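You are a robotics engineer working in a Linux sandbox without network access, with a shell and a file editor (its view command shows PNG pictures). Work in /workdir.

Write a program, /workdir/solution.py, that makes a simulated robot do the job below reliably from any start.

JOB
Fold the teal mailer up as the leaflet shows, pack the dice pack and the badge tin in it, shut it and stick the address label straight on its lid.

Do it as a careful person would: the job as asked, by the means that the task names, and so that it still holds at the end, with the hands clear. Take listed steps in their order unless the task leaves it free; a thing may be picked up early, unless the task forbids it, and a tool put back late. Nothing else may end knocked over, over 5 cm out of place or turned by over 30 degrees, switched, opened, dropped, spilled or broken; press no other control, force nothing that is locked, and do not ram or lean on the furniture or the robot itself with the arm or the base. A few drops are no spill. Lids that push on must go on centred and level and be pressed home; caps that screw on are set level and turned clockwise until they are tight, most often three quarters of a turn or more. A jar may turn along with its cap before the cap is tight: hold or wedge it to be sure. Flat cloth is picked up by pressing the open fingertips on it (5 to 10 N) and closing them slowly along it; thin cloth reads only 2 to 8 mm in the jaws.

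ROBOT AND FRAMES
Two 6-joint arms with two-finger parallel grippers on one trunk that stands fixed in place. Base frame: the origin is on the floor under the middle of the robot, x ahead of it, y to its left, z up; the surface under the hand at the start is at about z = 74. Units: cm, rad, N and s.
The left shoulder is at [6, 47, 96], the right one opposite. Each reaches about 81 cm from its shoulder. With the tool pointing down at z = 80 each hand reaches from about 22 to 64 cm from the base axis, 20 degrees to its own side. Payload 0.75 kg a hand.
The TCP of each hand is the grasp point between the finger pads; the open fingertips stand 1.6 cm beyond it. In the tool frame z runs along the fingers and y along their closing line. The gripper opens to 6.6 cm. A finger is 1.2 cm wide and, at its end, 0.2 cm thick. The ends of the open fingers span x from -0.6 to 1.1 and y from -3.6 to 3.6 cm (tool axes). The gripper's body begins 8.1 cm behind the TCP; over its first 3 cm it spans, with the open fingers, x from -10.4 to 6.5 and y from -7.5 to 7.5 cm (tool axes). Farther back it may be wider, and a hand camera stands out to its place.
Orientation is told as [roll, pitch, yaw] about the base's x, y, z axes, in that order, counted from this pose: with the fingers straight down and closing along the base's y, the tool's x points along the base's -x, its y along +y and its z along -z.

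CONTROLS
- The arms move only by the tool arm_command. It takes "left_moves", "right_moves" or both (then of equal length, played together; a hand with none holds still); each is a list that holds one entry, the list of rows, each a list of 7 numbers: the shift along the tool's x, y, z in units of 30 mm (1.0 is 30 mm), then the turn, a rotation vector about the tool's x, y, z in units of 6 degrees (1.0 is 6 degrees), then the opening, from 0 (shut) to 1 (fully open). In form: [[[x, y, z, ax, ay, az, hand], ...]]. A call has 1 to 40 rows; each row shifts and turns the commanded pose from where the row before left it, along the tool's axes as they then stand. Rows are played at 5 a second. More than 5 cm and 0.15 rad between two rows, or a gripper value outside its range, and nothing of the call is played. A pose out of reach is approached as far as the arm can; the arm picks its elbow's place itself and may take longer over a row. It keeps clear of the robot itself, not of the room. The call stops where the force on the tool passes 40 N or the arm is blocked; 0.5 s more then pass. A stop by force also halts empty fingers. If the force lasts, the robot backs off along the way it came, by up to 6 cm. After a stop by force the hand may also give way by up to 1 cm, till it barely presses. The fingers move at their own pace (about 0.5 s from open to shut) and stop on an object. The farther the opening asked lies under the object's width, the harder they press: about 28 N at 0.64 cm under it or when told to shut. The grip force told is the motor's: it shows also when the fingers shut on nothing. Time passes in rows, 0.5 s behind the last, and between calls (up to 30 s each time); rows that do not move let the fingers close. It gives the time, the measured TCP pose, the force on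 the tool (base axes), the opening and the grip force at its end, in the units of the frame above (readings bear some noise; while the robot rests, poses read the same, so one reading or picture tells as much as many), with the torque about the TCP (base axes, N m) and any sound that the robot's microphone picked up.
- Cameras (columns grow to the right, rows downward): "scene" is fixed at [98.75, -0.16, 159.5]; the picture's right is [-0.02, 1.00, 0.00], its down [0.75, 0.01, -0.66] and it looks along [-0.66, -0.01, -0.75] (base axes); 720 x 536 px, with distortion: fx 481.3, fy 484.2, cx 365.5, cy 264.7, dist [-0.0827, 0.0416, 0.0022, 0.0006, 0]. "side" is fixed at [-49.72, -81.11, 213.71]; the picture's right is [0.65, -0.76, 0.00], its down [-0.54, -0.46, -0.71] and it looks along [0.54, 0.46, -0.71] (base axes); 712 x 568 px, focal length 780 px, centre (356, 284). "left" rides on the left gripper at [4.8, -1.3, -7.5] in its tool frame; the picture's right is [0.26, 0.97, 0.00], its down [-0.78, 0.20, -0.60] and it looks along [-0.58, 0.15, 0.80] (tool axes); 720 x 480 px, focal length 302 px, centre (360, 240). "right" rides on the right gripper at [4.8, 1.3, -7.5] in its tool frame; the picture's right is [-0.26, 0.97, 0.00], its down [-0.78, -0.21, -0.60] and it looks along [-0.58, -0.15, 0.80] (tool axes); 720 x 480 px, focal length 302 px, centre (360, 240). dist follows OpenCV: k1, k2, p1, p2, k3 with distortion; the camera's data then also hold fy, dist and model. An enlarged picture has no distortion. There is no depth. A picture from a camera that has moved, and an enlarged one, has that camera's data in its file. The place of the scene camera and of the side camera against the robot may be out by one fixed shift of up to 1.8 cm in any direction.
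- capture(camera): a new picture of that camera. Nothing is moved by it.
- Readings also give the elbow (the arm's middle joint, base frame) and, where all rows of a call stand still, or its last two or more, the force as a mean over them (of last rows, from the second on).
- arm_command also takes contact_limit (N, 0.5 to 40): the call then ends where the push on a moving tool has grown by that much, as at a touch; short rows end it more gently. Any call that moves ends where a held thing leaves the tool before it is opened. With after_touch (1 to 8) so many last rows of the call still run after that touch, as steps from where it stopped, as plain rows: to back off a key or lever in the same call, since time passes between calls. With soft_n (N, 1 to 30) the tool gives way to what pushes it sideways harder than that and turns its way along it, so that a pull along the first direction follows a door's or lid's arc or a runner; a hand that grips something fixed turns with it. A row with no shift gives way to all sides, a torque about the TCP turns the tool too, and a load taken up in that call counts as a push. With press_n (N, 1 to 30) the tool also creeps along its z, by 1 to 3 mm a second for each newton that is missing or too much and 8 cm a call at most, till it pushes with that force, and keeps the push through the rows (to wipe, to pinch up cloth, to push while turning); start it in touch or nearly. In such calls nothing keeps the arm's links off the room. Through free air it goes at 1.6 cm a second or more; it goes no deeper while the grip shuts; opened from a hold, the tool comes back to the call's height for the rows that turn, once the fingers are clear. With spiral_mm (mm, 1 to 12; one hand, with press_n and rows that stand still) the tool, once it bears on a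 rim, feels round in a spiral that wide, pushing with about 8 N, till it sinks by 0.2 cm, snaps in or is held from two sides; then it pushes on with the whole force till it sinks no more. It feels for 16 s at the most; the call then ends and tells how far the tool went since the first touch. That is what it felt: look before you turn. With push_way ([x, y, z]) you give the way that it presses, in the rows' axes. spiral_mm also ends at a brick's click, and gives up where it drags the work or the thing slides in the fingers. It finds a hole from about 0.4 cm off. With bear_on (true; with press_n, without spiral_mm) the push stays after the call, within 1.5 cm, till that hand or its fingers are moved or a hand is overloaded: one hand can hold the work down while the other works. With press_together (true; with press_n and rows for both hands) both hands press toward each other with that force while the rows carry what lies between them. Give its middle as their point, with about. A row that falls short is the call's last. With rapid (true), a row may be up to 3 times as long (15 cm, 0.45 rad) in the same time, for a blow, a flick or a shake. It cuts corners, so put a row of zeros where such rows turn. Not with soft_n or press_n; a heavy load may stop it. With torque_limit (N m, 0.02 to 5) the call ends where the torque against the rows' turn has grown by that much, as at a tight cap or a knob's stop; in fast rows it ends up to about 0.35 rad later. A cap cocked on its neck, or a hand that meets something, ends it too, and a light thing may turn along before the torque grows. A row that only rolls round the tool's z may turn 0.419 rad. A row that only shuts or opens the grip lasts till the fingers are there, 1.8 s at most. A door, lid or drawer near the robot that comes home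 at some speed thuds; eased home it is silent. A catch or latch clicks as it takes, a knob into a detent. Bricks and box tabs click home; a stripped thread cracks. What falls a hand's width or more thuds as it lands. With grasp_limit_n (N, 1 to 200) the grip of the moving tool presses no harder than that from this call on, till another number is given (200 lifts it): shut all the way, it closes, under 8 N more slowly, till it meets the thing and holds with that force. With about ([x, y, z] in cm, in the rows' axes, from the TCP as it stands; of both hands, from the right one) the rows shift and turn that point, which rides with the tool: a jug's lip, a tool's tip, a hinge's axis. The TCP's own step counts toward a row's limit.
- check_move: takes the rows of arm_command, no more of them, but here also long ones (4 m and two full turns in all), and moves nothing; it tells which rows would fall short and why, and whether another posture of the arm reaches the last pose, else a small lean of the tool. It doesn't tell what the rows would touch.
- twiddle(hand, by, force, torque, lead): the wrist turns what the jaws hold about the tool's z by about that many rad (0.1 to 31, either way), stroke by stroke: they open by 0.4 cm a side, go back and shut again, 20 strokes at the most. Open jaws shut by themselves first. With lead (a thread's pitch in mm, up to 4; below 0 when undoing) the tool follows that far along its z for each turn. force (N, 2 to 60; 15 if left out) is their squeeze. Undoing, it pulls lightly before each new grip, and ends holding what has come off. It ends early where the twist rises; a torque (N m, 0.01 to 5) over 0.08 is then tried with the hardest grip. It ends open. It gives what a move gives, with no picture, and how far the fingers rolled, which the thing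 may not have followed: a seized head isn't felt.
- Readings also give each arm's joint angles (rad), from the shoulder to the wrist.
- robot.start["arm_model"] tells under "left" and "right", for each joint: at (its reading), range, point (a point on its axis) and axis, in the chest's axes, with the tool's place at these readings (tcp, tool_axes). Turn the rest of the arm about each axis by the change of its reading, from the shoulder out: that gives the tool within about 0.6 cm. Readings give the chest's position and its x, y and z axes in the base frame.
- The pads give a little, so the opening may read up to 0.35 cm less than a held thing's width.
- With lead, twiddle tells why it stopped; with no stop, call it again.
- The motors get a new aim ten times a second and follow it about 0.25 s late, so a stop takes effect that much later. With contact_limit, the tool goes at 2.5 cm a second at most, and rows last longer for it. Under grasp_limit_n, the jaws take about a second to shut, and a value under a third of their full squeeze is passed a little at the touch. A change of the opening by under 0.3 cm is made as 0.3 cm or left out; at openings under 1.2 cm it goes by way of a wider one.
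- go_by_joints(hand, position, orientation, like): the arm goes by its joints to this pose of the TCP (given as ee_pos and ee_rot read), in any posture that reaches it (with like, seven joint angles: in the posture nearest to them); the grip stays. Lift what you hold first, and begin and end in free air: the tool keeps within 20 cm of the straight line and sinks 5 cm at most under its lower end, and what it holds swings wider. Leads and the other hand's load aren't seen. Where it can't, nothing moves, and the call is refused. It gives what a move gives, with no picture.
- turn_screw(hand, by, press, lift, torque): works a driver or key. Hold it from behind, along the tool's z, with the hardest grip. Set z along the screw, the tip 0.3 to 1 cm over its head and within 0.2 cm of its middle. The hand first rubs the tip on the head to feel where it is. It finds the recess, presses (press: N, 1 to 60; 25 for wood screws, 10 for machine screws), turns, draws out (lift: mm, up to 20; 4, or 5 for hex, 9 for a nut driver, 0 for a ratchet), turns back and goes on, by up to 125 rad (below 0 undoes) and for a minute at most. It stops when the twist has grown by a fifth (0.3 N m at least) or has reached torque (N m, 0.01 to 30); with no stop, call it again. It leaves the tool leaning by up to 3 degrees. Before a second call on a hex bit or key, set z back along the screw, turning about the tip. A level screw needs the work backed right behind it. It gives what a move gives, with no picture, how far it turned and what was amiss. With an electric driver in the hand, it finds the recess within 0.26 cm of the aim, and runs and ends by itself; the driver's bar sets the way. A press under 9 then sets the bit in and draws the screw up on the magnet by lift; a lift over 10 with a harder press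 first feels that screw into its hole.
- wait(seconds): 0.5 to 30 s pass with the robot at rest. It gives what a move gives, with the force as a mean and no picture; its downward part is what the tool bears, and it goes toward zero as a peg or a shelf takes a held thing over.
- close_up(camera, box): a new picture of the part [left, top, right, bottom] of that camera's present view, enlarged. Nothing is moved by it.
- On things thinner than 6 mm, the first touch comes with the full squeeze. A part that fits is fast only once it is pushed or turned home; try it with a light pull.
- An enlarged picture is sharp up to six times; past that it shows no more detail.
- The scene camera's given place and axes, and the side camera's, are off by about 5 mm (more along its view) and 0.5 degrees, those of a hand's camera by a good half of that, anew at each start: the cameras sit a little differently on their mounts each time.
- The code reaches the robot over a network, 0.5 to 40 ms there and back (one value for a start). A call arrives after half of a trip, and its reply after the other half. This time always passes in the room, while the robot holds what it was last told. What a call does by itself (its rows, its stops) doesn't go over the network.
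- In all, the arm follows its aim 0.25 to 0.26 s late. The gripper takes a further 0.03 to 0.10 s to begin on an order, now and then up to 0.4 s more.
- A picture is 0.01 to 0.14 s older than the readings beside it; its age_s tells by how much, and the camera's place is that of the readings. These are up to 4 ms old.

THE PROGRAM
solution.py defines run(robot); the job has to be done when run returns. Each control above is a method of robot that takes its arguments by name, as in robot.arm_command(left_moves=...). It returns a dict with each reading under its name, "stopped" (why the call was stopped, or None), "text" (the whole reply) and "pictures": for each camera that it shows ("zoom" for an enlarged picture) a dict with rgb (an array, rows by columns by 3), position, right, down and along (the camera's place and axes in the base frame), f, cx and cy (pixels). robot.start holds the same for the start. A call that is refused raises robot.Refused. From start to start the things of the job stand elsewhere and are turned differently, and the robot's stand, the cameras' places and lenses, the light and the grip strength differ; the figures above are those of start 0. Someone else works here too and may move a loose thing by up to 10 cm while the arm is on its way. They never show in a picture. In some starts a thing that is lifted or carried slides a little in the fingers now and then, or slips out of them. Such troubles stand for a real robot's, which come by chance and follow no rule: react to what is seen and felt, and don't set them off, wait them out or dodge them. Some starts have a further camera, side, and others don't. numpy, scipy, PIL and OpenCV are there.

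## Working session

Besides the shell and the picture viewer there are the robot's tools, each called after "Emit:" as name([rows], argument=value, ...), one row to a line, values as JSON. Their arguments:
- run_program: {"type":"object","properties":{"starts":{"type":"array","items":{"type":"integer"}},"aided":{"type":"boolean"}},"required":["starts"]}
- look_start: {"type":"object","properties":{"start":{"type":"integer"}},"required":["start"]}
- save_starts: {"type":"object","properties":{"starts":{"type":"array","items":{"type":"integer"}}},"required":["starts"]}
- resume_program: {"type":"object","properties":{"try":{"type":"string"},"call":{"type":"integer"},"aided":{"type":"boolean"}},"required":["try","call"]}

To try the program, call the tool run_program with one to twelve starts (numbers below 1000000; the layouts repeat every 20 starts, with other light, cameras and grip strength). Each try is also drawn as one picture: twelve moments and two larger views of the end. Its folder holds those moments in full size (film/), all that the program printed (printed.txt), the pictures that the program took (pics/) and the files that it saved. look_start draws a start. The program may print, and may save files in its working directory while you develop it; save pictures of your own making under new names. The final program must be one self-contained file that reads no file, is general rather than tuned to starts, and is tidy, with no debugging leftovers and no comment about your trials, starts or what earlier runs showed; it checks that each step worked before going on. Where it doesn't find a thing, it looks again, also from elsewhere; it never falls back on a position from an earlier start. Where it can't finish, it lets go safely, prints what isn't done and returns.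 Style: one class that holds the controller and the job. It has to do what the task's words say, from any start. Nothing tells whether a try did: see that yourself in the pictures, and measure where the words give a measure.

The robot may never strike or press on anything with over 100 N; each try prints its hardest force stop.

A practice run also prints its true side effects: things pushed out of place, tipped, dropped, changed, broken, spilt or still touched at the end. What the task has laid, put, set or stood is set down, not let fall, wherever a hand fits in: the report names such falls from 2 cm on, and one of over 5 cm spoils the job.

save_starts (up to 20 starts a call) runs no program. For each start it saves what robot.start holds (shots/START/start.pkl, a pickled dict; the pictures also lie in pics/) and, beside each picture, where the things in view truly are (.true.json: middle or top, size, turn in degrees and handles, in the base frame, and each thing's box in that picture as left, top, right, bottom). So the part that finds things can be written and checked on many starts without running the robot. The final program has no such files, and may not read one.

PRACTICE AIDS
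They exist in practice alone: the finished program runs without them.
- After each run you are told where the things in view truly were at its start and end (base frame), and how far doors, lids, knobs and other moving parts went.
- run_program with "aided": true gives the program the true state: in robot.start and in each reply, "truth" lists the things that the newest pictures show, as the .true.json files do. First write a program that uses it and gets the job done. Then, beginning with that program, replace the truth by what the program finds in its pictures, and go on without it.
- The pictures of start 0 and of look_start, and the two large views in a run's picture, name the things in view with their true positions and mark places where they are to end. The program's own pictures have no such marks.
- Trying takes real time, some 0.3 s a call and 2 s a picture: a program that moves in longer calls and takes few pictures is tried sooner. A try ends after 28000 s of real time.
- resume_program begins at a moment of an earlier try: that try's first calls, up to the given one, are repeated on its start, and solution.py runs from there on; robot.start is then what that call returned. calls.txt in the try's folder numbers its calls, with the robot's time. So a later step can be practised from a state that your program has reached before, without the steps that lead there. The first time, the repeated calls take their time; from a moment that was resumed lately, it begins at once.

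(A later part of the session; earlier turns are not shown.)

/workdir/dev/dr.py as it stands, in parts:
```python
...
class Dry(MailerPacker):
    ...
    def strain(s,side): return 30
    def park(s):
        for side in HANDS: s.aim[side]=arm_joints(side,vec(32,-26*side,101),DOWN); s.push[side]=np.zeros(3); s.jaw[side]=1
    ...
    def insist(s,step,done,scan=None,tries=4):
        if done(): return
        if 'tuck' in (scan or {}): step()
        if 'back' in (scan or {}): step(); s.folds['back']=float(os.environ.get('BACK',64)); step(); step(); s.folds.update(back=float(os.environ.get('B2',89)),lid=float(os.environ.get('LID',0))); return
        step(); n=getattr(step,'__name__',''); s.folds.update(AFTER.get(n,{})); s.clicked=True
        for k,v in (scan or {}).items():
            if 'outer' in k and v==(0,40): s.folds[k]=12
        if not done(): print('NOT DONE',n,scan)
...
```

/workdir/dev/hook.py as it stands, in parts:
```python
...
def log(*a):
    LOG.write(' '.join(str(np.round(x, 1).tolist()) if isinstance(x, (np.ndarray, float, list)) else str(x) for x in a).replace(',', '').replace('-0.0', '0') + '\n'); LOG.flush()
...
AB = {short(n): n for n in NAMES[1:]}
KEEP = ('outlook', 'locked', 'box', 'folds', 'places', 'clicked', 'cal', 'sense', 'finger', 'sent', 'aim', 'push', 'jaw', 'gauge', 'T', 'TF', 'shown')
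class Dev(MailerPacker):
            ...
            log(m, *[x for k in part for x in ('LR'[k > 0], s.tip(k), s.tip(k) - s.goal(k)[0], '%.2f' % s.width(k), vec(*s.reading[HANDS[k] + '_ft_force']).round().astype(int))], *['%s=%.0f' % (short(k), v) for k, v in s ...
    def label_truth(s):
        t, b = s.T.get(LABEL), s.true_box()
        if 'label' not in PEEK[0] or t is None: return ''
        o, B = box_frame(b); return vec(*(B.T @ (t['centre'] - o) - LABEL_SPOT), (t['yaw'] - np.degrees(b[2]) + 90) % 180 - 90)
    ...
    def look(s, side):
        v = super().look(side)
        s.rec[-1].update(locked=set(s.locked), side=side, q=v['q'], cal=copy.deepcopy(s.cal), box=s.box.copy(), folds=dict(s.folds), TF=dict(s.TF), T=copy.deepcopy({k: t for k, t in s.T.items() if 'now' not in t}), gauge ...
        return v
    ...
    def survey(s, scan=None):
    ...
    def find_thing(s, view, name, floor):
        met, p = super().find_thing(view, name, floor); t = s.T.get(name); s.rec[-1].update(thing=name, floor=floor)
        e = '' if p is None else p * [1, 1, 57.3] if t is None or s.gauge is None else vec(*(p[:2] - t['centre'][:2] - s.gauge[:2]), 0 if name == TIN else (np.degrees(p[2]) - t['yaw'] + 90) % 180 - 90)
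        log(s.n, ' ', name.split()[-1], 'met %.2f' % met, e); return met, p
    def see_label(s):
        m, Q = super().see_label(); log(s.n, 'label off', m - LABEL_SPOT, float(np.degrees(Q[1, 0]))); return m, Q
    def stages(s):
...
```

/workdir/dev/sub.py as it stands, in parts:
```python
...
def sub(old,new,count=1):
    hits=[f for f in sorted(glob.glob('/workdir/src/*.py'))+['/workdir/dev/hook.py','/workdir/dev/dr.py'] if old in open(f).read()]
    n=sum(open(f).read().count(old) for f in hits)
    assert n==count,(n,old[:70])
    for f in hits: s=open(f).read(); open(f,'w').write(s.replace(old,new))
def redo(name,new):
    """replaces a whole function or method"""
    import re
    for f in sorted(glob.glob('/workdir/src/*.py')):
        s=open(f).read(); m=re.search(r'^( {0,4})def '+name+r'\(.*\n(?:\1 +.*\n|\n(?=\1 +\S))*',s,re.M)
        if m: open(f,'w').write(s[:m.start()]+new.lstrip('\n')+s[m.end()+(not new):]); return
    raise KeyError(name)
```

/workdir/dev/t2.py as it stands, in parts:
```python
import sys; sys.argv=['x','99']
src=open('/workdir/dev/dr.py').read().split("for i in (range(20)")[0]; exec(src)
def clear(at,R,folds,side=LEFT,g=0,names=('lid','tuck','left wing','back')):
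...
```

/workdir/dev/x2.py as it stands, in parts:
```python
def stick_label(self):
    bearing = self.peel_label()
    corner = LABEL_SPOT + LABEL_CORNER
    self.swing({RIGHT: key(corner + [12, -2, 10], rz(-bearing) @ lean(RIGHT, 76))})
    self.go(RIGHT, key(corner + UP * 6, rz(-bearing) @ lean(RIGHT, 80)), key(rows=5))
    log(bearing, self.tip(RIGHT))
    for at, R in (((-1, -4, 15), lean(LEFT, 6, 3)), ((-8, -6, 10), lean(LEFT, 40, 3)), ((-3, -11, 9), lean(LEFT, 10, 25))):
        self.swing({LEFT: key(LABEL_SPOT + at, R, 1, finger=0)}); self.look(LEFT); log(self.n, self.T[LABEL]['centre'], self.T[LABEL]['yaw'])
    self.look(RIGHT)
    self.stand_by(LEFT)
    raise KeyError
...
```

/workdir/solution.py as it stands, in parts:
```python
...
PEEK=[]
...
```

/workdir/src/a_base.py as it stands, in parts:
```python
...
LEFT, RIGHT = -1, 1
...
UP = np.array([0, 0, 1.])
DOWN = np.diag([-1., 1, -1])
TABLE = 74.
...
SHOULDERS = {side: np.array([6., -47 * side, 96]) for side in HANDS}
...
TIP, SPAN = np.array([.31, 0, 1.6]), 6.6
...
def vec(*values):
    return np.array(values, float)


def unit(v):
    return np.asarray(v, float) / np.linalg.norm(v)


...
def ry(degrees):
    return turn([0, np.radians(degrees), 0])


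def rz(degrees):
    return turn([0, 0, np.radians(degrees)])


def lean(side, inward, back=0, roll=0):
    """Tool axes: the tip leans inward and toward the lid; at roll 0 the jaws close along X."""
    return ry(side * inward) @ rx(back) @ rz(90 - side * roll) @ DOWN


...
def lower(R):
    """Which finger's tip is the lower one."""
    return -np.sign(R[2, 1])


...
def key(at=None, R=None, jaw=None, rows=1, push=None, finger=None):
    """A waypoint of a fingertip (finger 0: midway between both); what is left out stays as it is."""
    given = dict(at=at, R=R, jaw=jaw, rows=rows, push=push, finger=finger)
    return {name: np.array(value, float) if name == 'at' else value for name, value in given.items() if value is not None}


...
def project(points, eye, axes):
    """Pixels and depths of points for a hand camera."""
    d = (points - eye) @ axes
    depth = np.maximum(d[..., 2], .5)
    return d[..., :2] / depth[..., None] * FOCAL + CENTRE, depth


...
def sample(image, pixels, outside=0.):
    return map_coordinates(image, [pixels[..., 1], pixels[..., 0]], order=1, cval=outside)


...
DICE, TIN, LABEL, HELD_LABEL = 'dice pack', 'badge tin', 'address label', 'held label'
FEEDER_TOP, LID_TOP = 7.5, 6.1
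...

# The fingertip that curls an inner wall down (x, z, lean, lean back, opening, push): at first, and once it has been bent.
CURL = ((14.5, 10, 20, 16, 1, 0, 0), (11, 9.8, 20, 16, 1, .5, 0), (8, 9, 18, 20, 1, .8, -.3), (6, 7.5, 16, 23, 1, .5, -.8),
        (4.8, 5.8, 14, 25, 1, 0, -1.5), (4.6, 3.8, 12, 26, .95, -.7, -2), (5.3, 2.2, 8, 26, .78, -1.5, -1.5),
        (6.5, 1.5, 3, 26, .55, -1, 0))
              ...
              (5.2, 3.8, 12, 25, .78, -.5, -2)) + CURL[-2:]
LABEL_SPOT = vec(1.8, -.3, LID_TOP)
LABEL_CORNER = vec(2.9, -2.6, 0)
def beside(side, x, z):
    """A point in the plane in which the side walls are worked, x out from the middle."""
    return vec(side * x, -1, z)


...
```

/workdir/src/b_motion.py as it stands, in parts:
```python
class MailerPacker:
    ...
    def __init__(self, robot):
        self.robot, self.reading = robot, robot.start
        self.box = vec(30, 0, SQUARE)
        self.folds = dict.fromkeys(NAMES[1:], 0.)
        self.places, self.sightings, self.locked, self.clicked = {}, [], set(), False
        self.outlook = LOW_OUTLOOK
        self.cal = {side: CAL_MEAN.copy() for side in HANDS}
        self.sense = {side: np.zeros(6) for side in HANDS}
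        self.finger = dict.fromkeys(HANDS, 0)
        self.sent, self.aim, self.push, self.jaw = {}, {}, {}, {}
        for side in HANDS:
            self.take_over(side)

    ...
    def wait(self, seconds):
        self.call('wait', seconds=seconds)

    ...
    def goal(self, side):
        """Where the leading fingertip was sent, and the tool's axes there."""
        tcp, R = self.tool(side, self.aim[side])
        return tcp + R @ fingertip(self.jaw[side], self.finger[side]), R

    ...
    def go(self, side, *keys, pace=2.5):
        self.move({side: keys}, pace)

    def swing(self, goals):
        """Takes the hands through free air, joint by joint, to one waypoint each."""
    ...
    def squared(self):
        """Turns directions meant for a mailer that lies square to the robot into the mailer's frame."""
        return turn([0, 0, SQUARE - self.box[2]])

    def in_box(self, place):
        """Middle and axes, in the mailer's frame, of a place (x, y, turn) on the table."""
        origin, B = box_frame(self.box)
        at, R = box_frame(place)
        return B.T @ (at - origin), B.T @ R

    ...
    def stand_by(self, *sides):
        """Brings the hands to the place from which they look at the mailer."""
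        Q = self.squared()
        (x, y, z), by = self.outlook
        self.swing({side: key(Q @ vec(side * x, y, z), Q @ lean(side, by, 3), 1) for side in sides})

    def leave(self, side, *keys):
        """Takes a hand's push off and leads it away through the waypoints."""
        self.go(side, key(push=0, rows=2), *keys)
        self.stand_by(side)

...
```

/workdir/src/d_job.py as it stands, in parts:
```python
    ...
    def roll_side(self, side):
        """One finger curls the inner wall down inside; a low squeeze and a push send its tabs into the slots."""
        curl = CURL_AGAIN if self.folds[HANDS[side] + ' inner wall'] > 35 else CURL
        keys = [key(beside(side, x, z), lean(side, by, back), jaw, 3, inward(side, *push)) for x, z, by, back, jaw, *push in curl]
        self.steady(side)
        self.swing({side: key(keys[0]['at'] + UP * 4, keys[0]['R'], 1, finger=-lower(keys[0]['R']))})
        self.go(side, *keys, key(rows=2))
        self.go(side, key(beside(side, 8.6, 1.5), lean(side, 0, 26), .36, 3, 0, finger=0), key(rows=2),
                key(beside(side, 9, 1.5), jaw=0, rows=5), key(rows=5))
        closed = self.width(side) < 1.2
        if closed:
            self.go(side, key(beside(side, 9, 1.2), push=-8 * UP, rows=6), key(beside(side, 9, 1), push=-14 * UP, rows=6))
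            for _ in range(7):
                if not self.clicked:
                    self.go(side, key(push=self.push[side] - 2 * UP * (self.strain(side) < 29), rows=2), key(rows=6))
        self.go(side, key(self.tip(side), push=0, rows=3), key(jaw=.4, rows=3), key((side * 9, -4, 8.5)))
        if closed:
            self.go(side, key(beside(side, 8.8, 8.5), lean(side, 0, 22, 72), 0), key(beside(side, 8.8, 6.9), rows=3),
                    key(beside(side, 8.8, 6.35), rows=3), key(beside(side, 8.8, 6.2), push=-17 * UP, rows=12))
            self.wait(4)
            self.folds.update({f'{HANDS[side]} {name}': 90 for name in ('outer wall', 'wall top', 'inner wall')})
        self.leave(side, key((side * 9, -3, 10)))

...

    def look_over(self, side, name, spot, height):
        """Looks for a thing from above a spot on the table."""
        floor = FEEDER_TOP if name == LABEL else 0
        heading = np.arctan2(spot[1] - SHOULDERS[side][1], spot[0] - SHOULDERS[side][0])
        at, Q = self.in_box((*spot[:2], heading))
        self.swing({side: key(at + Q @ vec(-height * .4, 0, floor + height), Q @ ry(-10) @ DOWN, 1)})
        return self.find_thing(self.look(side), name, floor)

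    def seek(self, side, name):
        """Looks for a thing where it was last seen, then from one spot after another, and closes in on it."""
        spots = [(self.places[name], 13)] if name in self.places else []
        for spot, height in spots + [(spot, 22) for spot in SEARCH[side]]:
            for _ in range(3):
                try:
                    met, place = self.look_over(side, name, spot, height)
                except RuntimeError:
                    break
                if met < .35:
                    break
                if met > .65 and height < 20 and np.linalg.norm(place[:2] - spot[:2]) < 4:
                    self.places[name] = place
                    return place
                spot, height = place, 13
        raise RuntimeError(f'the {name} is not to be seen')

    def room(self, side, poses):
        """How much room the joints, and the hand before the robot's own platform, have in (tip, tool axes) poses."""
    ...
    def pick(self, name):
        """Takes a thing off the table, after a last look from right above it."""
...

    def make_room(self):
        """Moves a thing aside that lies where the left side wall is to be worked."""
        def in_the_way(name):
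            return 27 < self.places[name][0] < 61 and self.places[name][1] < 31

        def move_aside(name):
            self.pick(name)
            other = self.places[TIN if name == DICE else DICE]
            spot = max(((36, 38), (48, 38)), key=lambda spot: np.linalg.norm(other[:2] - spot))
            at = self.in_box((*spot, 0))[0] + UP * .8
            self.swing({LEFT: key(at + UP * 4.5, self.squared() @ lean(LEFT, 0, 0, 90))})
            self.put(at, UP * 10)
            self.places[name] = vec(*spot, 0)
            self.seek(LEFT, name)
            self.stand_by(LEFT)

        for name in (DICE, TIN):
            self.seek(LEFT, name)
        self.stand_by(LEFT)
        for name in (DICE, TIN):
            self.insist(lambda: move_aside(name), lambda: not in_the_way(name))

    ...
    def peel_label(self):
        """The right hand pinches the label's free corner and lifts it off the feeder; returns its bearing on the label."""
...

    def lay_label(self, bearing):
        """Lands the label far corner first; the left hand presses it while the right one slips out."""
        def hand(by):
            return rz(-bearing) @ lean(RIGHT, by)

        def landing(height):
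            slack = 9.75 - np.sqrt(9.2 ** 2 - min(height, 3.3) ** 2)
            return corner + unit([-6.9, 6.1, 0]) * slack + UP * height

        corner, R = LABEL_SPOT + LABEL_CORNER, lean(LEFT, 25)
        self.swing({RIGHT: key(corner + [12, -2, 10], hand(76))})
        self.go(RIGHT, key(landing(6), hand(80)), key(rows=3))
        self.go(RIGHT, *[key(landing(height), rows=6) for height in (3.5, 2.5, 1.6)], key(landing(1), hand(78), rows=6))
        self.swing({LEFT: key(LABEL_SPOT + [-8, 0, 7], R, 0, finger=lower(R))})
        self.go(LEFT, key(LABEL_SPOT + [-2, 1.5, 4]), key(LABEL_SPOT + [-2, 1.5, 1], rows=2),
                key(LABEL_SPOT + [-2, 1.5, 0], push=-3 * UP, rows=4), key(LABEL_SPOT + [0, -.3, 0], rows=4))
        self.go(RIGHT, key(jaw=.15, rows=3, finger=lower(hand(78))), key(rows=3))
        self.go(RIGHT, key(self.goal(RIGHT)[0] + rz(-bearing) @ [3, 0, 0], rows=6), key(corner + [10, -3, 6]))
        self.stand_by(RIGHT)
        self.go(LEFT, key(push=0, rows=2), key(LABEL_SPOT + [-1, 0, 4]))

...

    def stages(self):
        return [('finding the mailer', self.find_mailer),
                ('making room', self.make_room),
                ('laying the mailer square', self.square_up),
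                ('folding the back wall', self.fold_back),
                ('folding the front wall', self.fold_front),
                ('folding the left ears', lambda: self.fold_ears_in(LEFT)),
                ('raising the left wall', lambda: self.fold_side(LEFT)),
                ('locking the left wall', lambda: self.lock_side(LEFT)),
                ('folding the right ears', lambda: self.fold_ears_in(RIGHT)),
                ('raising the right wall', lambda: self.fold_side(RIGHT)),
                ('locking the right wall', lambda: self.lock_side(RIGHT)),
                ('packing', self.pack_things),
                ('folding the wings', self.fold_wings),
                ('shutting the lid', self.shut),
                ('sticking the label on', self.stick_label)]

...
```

```bash
cd /workdir; python3 - <<'EOF'
import sys; sys.path.insert(0,'dev'); from sub import *
redo('lay_label','''    def lay_label(self):
        """Lines the label up over the lid and lands it far corner first; the left hand holds it while the right slips out."""
        def landing(height, by):
            slack = 9.2 - np.sqrt(9.2 ** 2 - min(height, 3.3) ** 2)
            return key(corner + unit([-6.9, 6.1, 0]) * slack + UP * height, about @ lean(RIGHT, by), rows=6)

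        corner, about = LABEL_SPOT + LABEL_CORNER, rz(-self.peel_label())
        self.swing({RIGHT: key(corner + [12, -2, 10], about @ lean(RIGHT, 76))})
        self.go(RIGHT, key(corner + UP * 6, about @ lean(RIGHT, 80)), key(rows=5))
        middle, Q = self.see_label(HELD_LABEL, 6)
        corner, about = LABEL_SPOT + Q.T @ (corner - middle), Q.T @ about
        self.go(RIGHT, *[landing(height, 80) for height in (6, 3.5, 2.5, 1.6)], landing(1, 78))
        spot = LABEL_SPOT + [-1.7, .5, 0]
        self.swing({LEFT: key(spot + [-3, 0, 7], lean(LEFT, 20, 0, -90), .55)})
        self.go(LEFT, key(spot + UP * 3), key(spot + UP, rows=2), key(spot, push=-7 * UP, rows=5), key(rows=3))
        self.go(RIGHT, key(jaw=.15, rows=3, finger=lower(about @ lean(RIGHT, 78))), key(rows=3))
        self.go(RIGHT, key(self.goal(RIGHT)[0] + about @ [3, 0, 0], rows=6), key(corner + [10, -3, 6]))
        self.labelled = True
        self.stand_by(RIGHT)
        self.leave(LEFT, key(spot + [-1, 0, 5]))
''')
redo('see_label','''    def see_label(self, name, height):
        """Middle and axes of the label at a height over the lid."""
        met, place = 0, None
        for x, y in ((-1, -1), (-3, -4), (-3, 2)):
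            if met < .65:
                self.swing({LEFT: key(LABEL_SPOT + [x, y, height + 10], lean(LEFT, 6, 3), 1)})
                met, place = max((met, place), self.find_thing(self.look(LEFT), name, LID_TOP + height), key=lambda found: found[0])
        if met < .45:
            raise RuntimeError('the label is not to be seen over the lid')
        middle, Q = self.in_box(place)
        return middle + UP * LID_TOP, Q * [np.sign(Q[0, 0]), np.sign(Q[0, 0]), 1]
''')
redo('stick_label','''    def rub_label(self):
        """Presses the label on all over."""
        middle, Q = self.see_label(LABEL, 0)
        dabs = []
        for spread in (1.4, 3.8, 6.2):
            for y in (0, 1.4, 2.8, -1.4, -2.8):
                at = middle + Q[:, 1] * y
                dabs += [key(at + UP * .8, Q @ lean(LEFT, 0, 8), spread / SPAN, 2), key(at, push=-4 * UP, rows=3),
                         key(at + UP * .8, push=0, rows=2)]
        self.go(LEFT, key(middle + UP * 3), *dabs)
        self.leave(LEFT, key(middle + UP * 6))
''')
sub('''    def stages(self):''','''    def stick_label(self):
        self.insist(self.lay_label, lambda: self.labelled, tries=3)
        self.rub_label()
        self.survey()
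        middle, Q = self.see_label(LABEL, 0)
        if np.linalg.norm(middle - LABEL_SPOT) > 1.5 or abs(Q[1, 0]) > .1:
            raise RuntimeError('the label sits askew')

    def stages(self):''')
sub("self.places, self.sightings, self.locked, self.clicked = {}, [], set(), False","self.places, self.sightings, self.locked = {}, [], set()\n        self.clicked = self.labelled = False")
redo('look_over','''    def look_over(self, side, spot, height, floor=0):
        """A view of a spot on the table from above."""
        heading = np.arctan2(spot[1] - SHOULDERS[side][1], spot[0] - SHOULDERS[side][0])
        at, Q = self.in_box((*spot[:2], heading))
        self.swing({side: key(at + Q @ vec(-height * .4, 0, floor + height), Q @ ry(-10) @ DOWN, 1)})
        return self.look(side)
''')
sub("met, place = self.look_over(side, name, spot, height)","met, place = self.find_thing(self.look_over(side, spot, height, floor), name, floor)")
sub('''        spots = [(self.places[name], 13)] if''','''        floor = FEEDER_TOP if name == LABEL else 0
        spots = [(self.places[name], 13)] if''')
sub('''    def make_room(self):''','''    def clutter(self, spot):
        """How far the colours around a spot differ, which is little where the table is bare."""
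        view = self.look_over(LEFT, spot, 18)
        pixels = project(vec(*spot, TABLE) + DISC, view['eye'], view['axes'])[0]
        colours = cv2.GaussianBlur(view['image'], (0, 0), 1.5) + 10
        return np.ptp(np.percentile(sample(colours[..., 2] / colours.sum(2), pixels), (1, 99)))

    def make_room(self):''')
sub('''            self.pick(name)
            other = self.places[TIN if name == DICE else DICE]
            spot = max(((36, 38), (48, 38)), key=lambda spot: np.linalg.norm(other[:2] - spot))
''','''            spot = min(SPARE_SPOTS, key=self.clutter)
            self.pick(name)
''')
sub('''LABEL_SPOT = vec''','''LABEL_SPOT = vec''')
sub('''

# The fingertip that curls''','''
SPARE_SPOTS = ((36, 36), (46, 36), (56, 35), (64, 33), (25, 30))
DISC = np.array([(x, y, 0) for x in np.arange(-5, 5.1, .2) for y in np.arange(-5, 5.1, .2) if np.hypot(x, y) < 5])

# The fingertip that curls''')
sub("key(beside(side, 8.8, 6.2), push=-17 * UP, rows=12))\n            self.wait(4)","key(beside(side, 8.8, 6.2), push=-19 * UP, rows=12))\n            self.wait(5)")
s=open('dev/hook.py').read()
s=s.replace("""    def see_label(s):
        m, Q = super().see_label(); log(s.n, 'label off', m - LABEL_SPOT, float(np.degrees(Q[1, 0]))); return m, Q""","""    def see_label(s, *a):
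        m, Q = super().see_label(*a); log(s.n, 'label off', (m - LABEL_SPOT)[:2], float(np.degrees(Q[1, 0])), 'true', s.label_truth(1)); return m, Q
    def clutter(s, spot):
        c = super().clutter(spot); log(s.n, 'clutter', spot, '%.3f' % c); return c""")
s=s.replace("def label_truth(s):","def label_truth(s, always=0):").replace("if 'label' not in PEEK[0] or t is None","if not always and 'label' not in PEEK[0] or t is None")
open('dev/hook.py','w').write(s)
s=open('dev/dr.py').read()
s=s.replace("    def park(s):","    def clutter(s,spot): s.look_over(LEFT,spot,18); return spot!=SPARE_SPOTS[int(os.environ.get('SPOT',0))]\n    def park(s):")
open('dev/dr.py','w').write(s)
EOF
python3 dev/dr.py 0,5,19 0.8 14 ignore; for k in 0 1 2 3 4; do echo spot $k; SPOT=$k python3 dev/dr.py 11 0.5 1,11 ignore | grep -v "fing/table\|^rows" | head -6; done
```

```text
0 lay_label<insist:1409 30 r.fing/lid=0.6@29 r.fing/tuck=0.7@29 r.fing/rw=0.6@29 r.fing/row=0.7@29 r.fing/rwt=0.6@29 r.fing/riw=0.7@29
0 lay_label<insist:1413 6 r.fing/lid=0.6@0 r.fing/tuck=0.7@5 r.fing/rw=0.6@5 r.fing/row=0.7@5 r.fing/rwt=0.6@0 r.fing/riw=0.7@0
0 lay_label<insist:1414 10 r.fing/lid=0.6@0 r.fing/tuck=0.7@0 r.fing/rw=0.6@0 r.fing/row=0.8@2 r.fing/rwt=0.7@0 r.fing/riw=0.8@0
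19 peel_label<lay_label:1394 21 r.body/platform=0.6@4
rows 503
spot 0
spot 1
spot 2
spot 3
11 move_aside<insist:1341 24 lq1room=0.05 lq2room=0.00 lelbow=0.52
11 put<move_aside:1319 7 lq1room=0.00 lq2room=0.03
11 put<move_aside:1321 10 lq1room=0.00 lq2room=0.00 lelbow=0.52
11 look_over<seek:1246 26 lq2room=0.03 lelbow=0.55
spot 4
```

```bash
cd /workdir; python3 - <<'EOF'
import sys; sys.path.insert(0,'dev'); from sub import *
sub('''            self.swing({LEFT: key(at + UP * 4.5, self.squared() @ lean(LEFT, 0, 0, 90))})
''','''            turns = [rz(angle) @ self.goal(LEFT)[1] for angle in sorted(range(-180, 180, 30), key=abs)]
            R = max(turns, key=lambda R: min(.3, self.room(LEFT, [(at, R), (at + UP * 10, R)])))
            self.swing({LEFT: key(at + UP * 4.5, R)})
''')
sub("(64, 33), (25, 30))","(63, 33), (25, 30))")
EOF
for k in 0 2 3 4; do echo spot $k; SPOT=$k python3 dev/dr.py 11,18 0.5 1,11 ignore | grep -v "fing/table\|^rows" | head -6; done; dev/mk 0 1
```

```text
spot 0
spot 2
spot 3
spot 4
```

Emit:
run_program(starts=[11,18], aided=true)

```text
start 11: the program ran to its end; ended at 165 s after 88 calls; force stops 0; side effects: none; picture: runs/074_start11/film.png
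truly, at the start (base frame, cm): teal mailer middle [33.8, -10.4, 74.1], turned -67.0 degrees; dice pack middle [42.5, 27.6, 74.9], turned -16.0 degrees; teal mailer inside top [34.1, -10.3, 74.3], turned -67.0 degrees; badge tin middle [57.0, 22.4, 74.8], turned 125.0 degrees; address label middle [33.0, -58.3, 81.5], turned -80.0 degrees; teal mailer left back ear middle [36.8, 3.3, 74.1], turned to 0.0 degrees (shut 90.0, open 0.0); teal mailer left inner wall middle [26.4, 6.9, 74.1], turned to 0.0 degrees (shut 90.0, open 0.0); teal mailer left wall top middle [27.6, 3.9, 74.1], turned to 0.0 degrees (shut 90.0, open 0.0); teal mailer left outer wall middle [28.9, 0.9, 74.1], turned to -0.0 degrees (shut 90.0, open 0.0); teal mailer left lid wing middle [44.9, 5.6, 74.1], turned to 0.0 degrees (shut 90.0, open 0.0); teal mailer right inner wall middle [41.2, -27.7, 74.1], turned to 0.0 degrees (shut 90.0, open 0.0); teal mailer right wall top middle [39.9, -24.7, 74.1], turned to 0.0 degrees (shut 90.0, open 0.0); teal mailer right outer wall middle [38.6, -21.7, 74.1], turned to -0.0 degrees (shut 90.0, open 0.0); teal mailer right back ear middle [45.8, -17.6, 74.1], turned to 0.0 degrees (shut 90.0, open 0.0); teal mailer right front ear middle [30.7, -24.1, 74.1], turned to -0.0 degrees (shut 90.0, open 0.0); teal mailer left front ear middle [21.7, -3.2, 74.1], turned to -0.0 degrees (shut 90.0, open 0.0)
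truly, at the end (base frame, cm): teal mailer middle [33.8, -10.4, 74.1], turned -67.0 degrees; dice pack middle [25.5, 29.9, 74.9], turned -76.0 degrees; teal mailer inside top [34.1, -10.3, 74.3], turned -67.0 degrees; badge tin middle [63.3, 33.1, 74.8], turned 65.0 degrees; address label middle [33.0, -58.3, 81.5], turned -80.0 degrees; teal mailer right front ear middle [30.7, -24.1, 74.1], turned to -0.0 degrees (shut 90.0, open 0.0); teal mailer right outer wall middle [38.6, -21.7, 74.1], turned to -0.0 degrees (shut 90.0, open 0.0); teal mailer right wall top middle [39.9, -24.7, 74.1], turned to 0.0 degrees (shut 90.0, open 0.0); teal mailer right inner wall middle [41.2, -27.7, 74.1], turned to 0.0 degrees (shut 90.0, open 0.0); teal mailer front wall middle [26.1, -13.7, 74.1], turned to 0.0 degrees (shut 90.0, open 0.0); lead plug middle [41.4, 38.6, 74.7], turned -90.0 degrees; motor lead middle [29.1, 42.2, 74.3]; teal mailer right back ear middle [45.8, -17.6, 74.1], turned to 0.0 degrees (shut 90.0, open 0.0); teal mailer left inner wall middle [26.4, 6.9, 74.1], turned to 0.0 degrees (shut 90.0, open 0.0); lead plug middle [41.4, 45.8, 74.7], turned -90.0 degrees; teal mailer back wall middle [41.5, -7.1, 74.1], turned to -0.0 degrees (shut 90.0, open 0.0)
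truly, parts that move: teal mailer left back ear turns from 90 (shut) to 0 (open) degrees: 0 at the start, 0 to 0 on the way, 0 at the end; teal mailer left inner wall turns from 90 (shut) to 0 (open) degrees: 0 at the start, 0 to 0 on the way, 0 at the end; teal mailer left wall top turns from 90 (shut) to 0 (open) degrees: 0 at the start, 0 to 0 on the way, 0 at the end; teal mailer left outer wall turns from 90 (shut) to 0 (open) degrees: -0 at the start, -0 to -0 on the way, -0 at the end; teal mailer left lid wing turns from 90 (shut) to 0 (open) degrees: 0 at the start, 0 to 0 on the way, 0 at the end; teal mailer right inner wall turns from 90 (shut) to 0 (open) degrees: 0 at the start, 0 to 0 on the way, 0 at the end; teal mailer right wall top turns from 90 (shut) to 0 (open) degrees: 0 at the start, 0 to 0 on the way, 0 at the end; teal mailer right outer wall turns from 90 (shut) to 0 (open) degrees: -0 at the start, -0 to -0 on the way, -0 at the end

start 18: the program ran to its end; ended at 117 s after 62 calls; force stops 0; side effects: none; picture: runs/074_start18/film.png
truly, at the start (base frame, cm): teal mailer middle [31.9, -10.8, 74.1], turned -100.0 degrees; dice pack middle [51.4, 22.6, 74.9], turned 133.0 degrees; teal mailer inside top [32.3, -10.9, 74.3], turned -100.0 degrees; badge tin middle [57.1, 33.7, 74.8], turned -117.0 degrees; address label middle [44.9, -55.4, 81.5], turned -116.0 degrees; teal mailer left inner wall middle [35.3, 7.7, 74.1], turned to 0.0 degrees (shut 90.0, open 0.0); teal mailer left wall top middle [34.8, 4.5, 74.1], turned to 0.0 degrees (shut 90.0, open 0.0); teal mailer left outer wall middle [34.2, 1.3, 74.1], turned to -0.0 degrees (shut 90.0, open 0.0); teal mailer left front ear middle [25.9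, 1.9, 74.1], turned to -0.0 degrees (shut 90.0, open 0.0); teal mailer left back ear middle [42.1, -1.1, 74.1], turned to 0.0 degrees (shut 90.0, open 0.0); teal mailer right outer wall middle [29.7, -22.9, 74.1], turned to -0.0 degrees (shut 90.0, open 0.0); teal mailer back wall middle [40.2, -12.3, 74.1], turned to -0.0 degrees (shut 90.0, open 0.0); teal mailer front wall middle [23.8, -9.3, 74.1], turned to 0.0 degrees (shut 90.0, open 0.0); teal mailer right back ear middle [38.0, -23.5, 74.1], turned to 0.0 degrees (shut 90.0, open 0.0); teal mailer right wall top middle [29.1, -26.1, 74.1], turned to 0.0 degrees (shut 90.0, open 0.0); teal mailer right front ear middle [21.8, -20.5, 74.1], turned to -0.0 degrees (shut 90.0, open 0.0)
truly, at the end (base frame, cm): teal mailer middle [31.9, -10.8, 74.1], turned -100.0 degrees; dice pack middle [24.7, 30.2, 74.9], turned 43.0 degrees; teal mailer inside top [32.3, -10.9, 74.3], turned -100.0 degrees; badge tin middle [57.1, 33.7, 74.8], turned -117.0 degrees; address label middle [44.9, -55.4, 81.5], turned -116.0 degrees; teal mailer right wall top middle [29.1, -26.1, 74.1], turned to 0.0 degrees (shut 90.0, open 0.0); teal mailer right outer wall middle [29.7, -22.9, 74.1], turned to -0.0 degrees (shut 90.0, open 0.0); teal mailer right inner wall middle [28.5, -29.3, 74.1], turned to 0.0 degrees (shut 90.0, open 0.0); teal mailer right back ear middle [38.0, -23.5, 74.1], turned to 0.0 degrees (shut 90.0, open 0.0); teal mailer right front ear middle [21.8, -20.5, 74.1], turned to -0.0 degrees (shut 90.0, open 0.0); teal mailer right lid wing middle [46.4, -24.0, 74.1], turned to 0.0 degrees (shut 90.0, open 0.0); lead plug middle [41.4, 38.6, 74.7], turned -90.0 degrees; motor lead middle [29.1, 42.2, 74.3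]; teal mailer back wall middle [40.2, -12.3, 74.1], turned to -0.0 degrees (shut 90.0, open 0.0); teal mailer left inner wall middle [35.3, 7.7, 74.1], turned to 0.0 degrees (shut 90.0, open 0.0); teal mailer front wall middle [23.8, -9.3, 74.1], turned to 0.0 degrees (shut 90.0, open 0.0)
truly, parts that move: teal mailer left inner wall turns from 90 (shut) to 0 (open) degrees: 0 at the start, 0 to 0 on the way, 0 at the end; teal mailer left wall top turns from 90 (shut) to 0 (open) degrees: 0 at the start, 0 to 0 on the way, 0 at the end; teal mailer left outer wall turns from 90 (shut) to 0 (open) degrees: -0 at the start, -0 to -0 on the way, -0 at the end; teal mailer left front ear turns from 90 (shut) to 0 (open) degrees: -0 at the start, -0 to -0 on the way, -0 at the end; teal mailer left back ear turns from 90 (shut) to 0 (open) degrees: 0 at the start, 0 to 0 on the way, 0 at the end; teal mailer right outer wall turns from 90 (shut) to 0 (open) degrees: -0 at the start, -0 to -0 on the way, -0 at the end; teal mailer back wall turns from 90 (shut) to 0 (open) degrees: -0 at the start, -0 to -0 on the way, -0 at the end; teal mailer front wall turns from 90 (shut) to 0 (open) degrees: 0 at the start, 0 to 0 on the way, 0 at the end
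```

```bash
cd /workdir; dev/l 074_start11 1; dev/l 074_start18 1
```

```text
/workdir/runs/074_start11
== 1 making room @22 t=40 cpu=10
24   pack met 0.55 [-0.1 0.1 -0.2]
26   pack met 0.94 [-0.2 0.2 0.6]
28   tin met 0.69 [0.2 0.1 0.0]
30   tin met 0.94 [-0.2 0.3 0.0]
33 clutter (36 36) 0.181
35 clutter (46 36) 0.097
37 clutter (56 35) 0.069
39 clutter (63 33) 0.015
41 clutter (25 30) 0.013
43   pack met 0.94 [-0.1 0.2 0.4]
46   pack met 0.99 [-0.3 0.1 0.3]
53   pack met 0.92 [-0.1 -0.1 0.9]
56 move_aside [0.1 0.1 0.1] 445 95 3 |
58 clutter (36 36) 0.178
60 clutter (46 36) 0.082
62 clutter (56 35) 0.068
64 clutter (63 33) 0.014
66 clutter (25 30) 0.159
68   tin met 0.95 [0.1 0.3 0.0]
71   tin met 0.99 [-0.2 0.4 0.0]
79   tin met 0.94 [-0.1 0.2 0.0]
82 move_aside [0.0 0.1 0.2] 445 95 3 |
PRINT The mailer is folded packed shut and labelled.
END 88 t 165.0
/workdir/runs/074_start18
== 1 making room @22 t=40 cpu=9
24   pack met 0.42 [-0.9 -0.3 88.1]
26   pack met 0.92 [0.1 -0.1 1.3]
28   tin met 0.89 [0.2 0 0.0]
30   tin met 0.95 [0.4 0 0.0]
33 clutter (36 36) 0.174
35 clutter (46 36) 0.241
37 clutter (56 35) 0.204
39 clutter (63 33) 0.140
41 clutter (25 30) 0.013
43   pack met 0.95 [0.2 -0.1 1.0]
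46   pack met 0.99 [0 0.0 0.4]
53   pack met 0.93 [0.1 -0.1 0.3]
56 move_aside [0.1 0.1 -0.1] 473 95 3 |
PRINT The mailer is folded packed shut and labelled.
END 62 t 117.0
```

```bash
cd /workdir; python3 - <<'EOF'
import sys; sys.path.insert(0,'dev'); from sub import *
sub("spot = min(SPARE_SPOTS, key=self.clutter)","spot = min(SPARE_SPOTS, key=lambda spot: max(self.clutter(spot), .03))")
s=open('dev/hook.py').read()
s=s.replace("KEEP = ('outlook',","KEEP = ('labelled', 'outlook',")
open('dev/hook.py','w').write(s)
EOF
dev/mk
```

```text
(no output)
```

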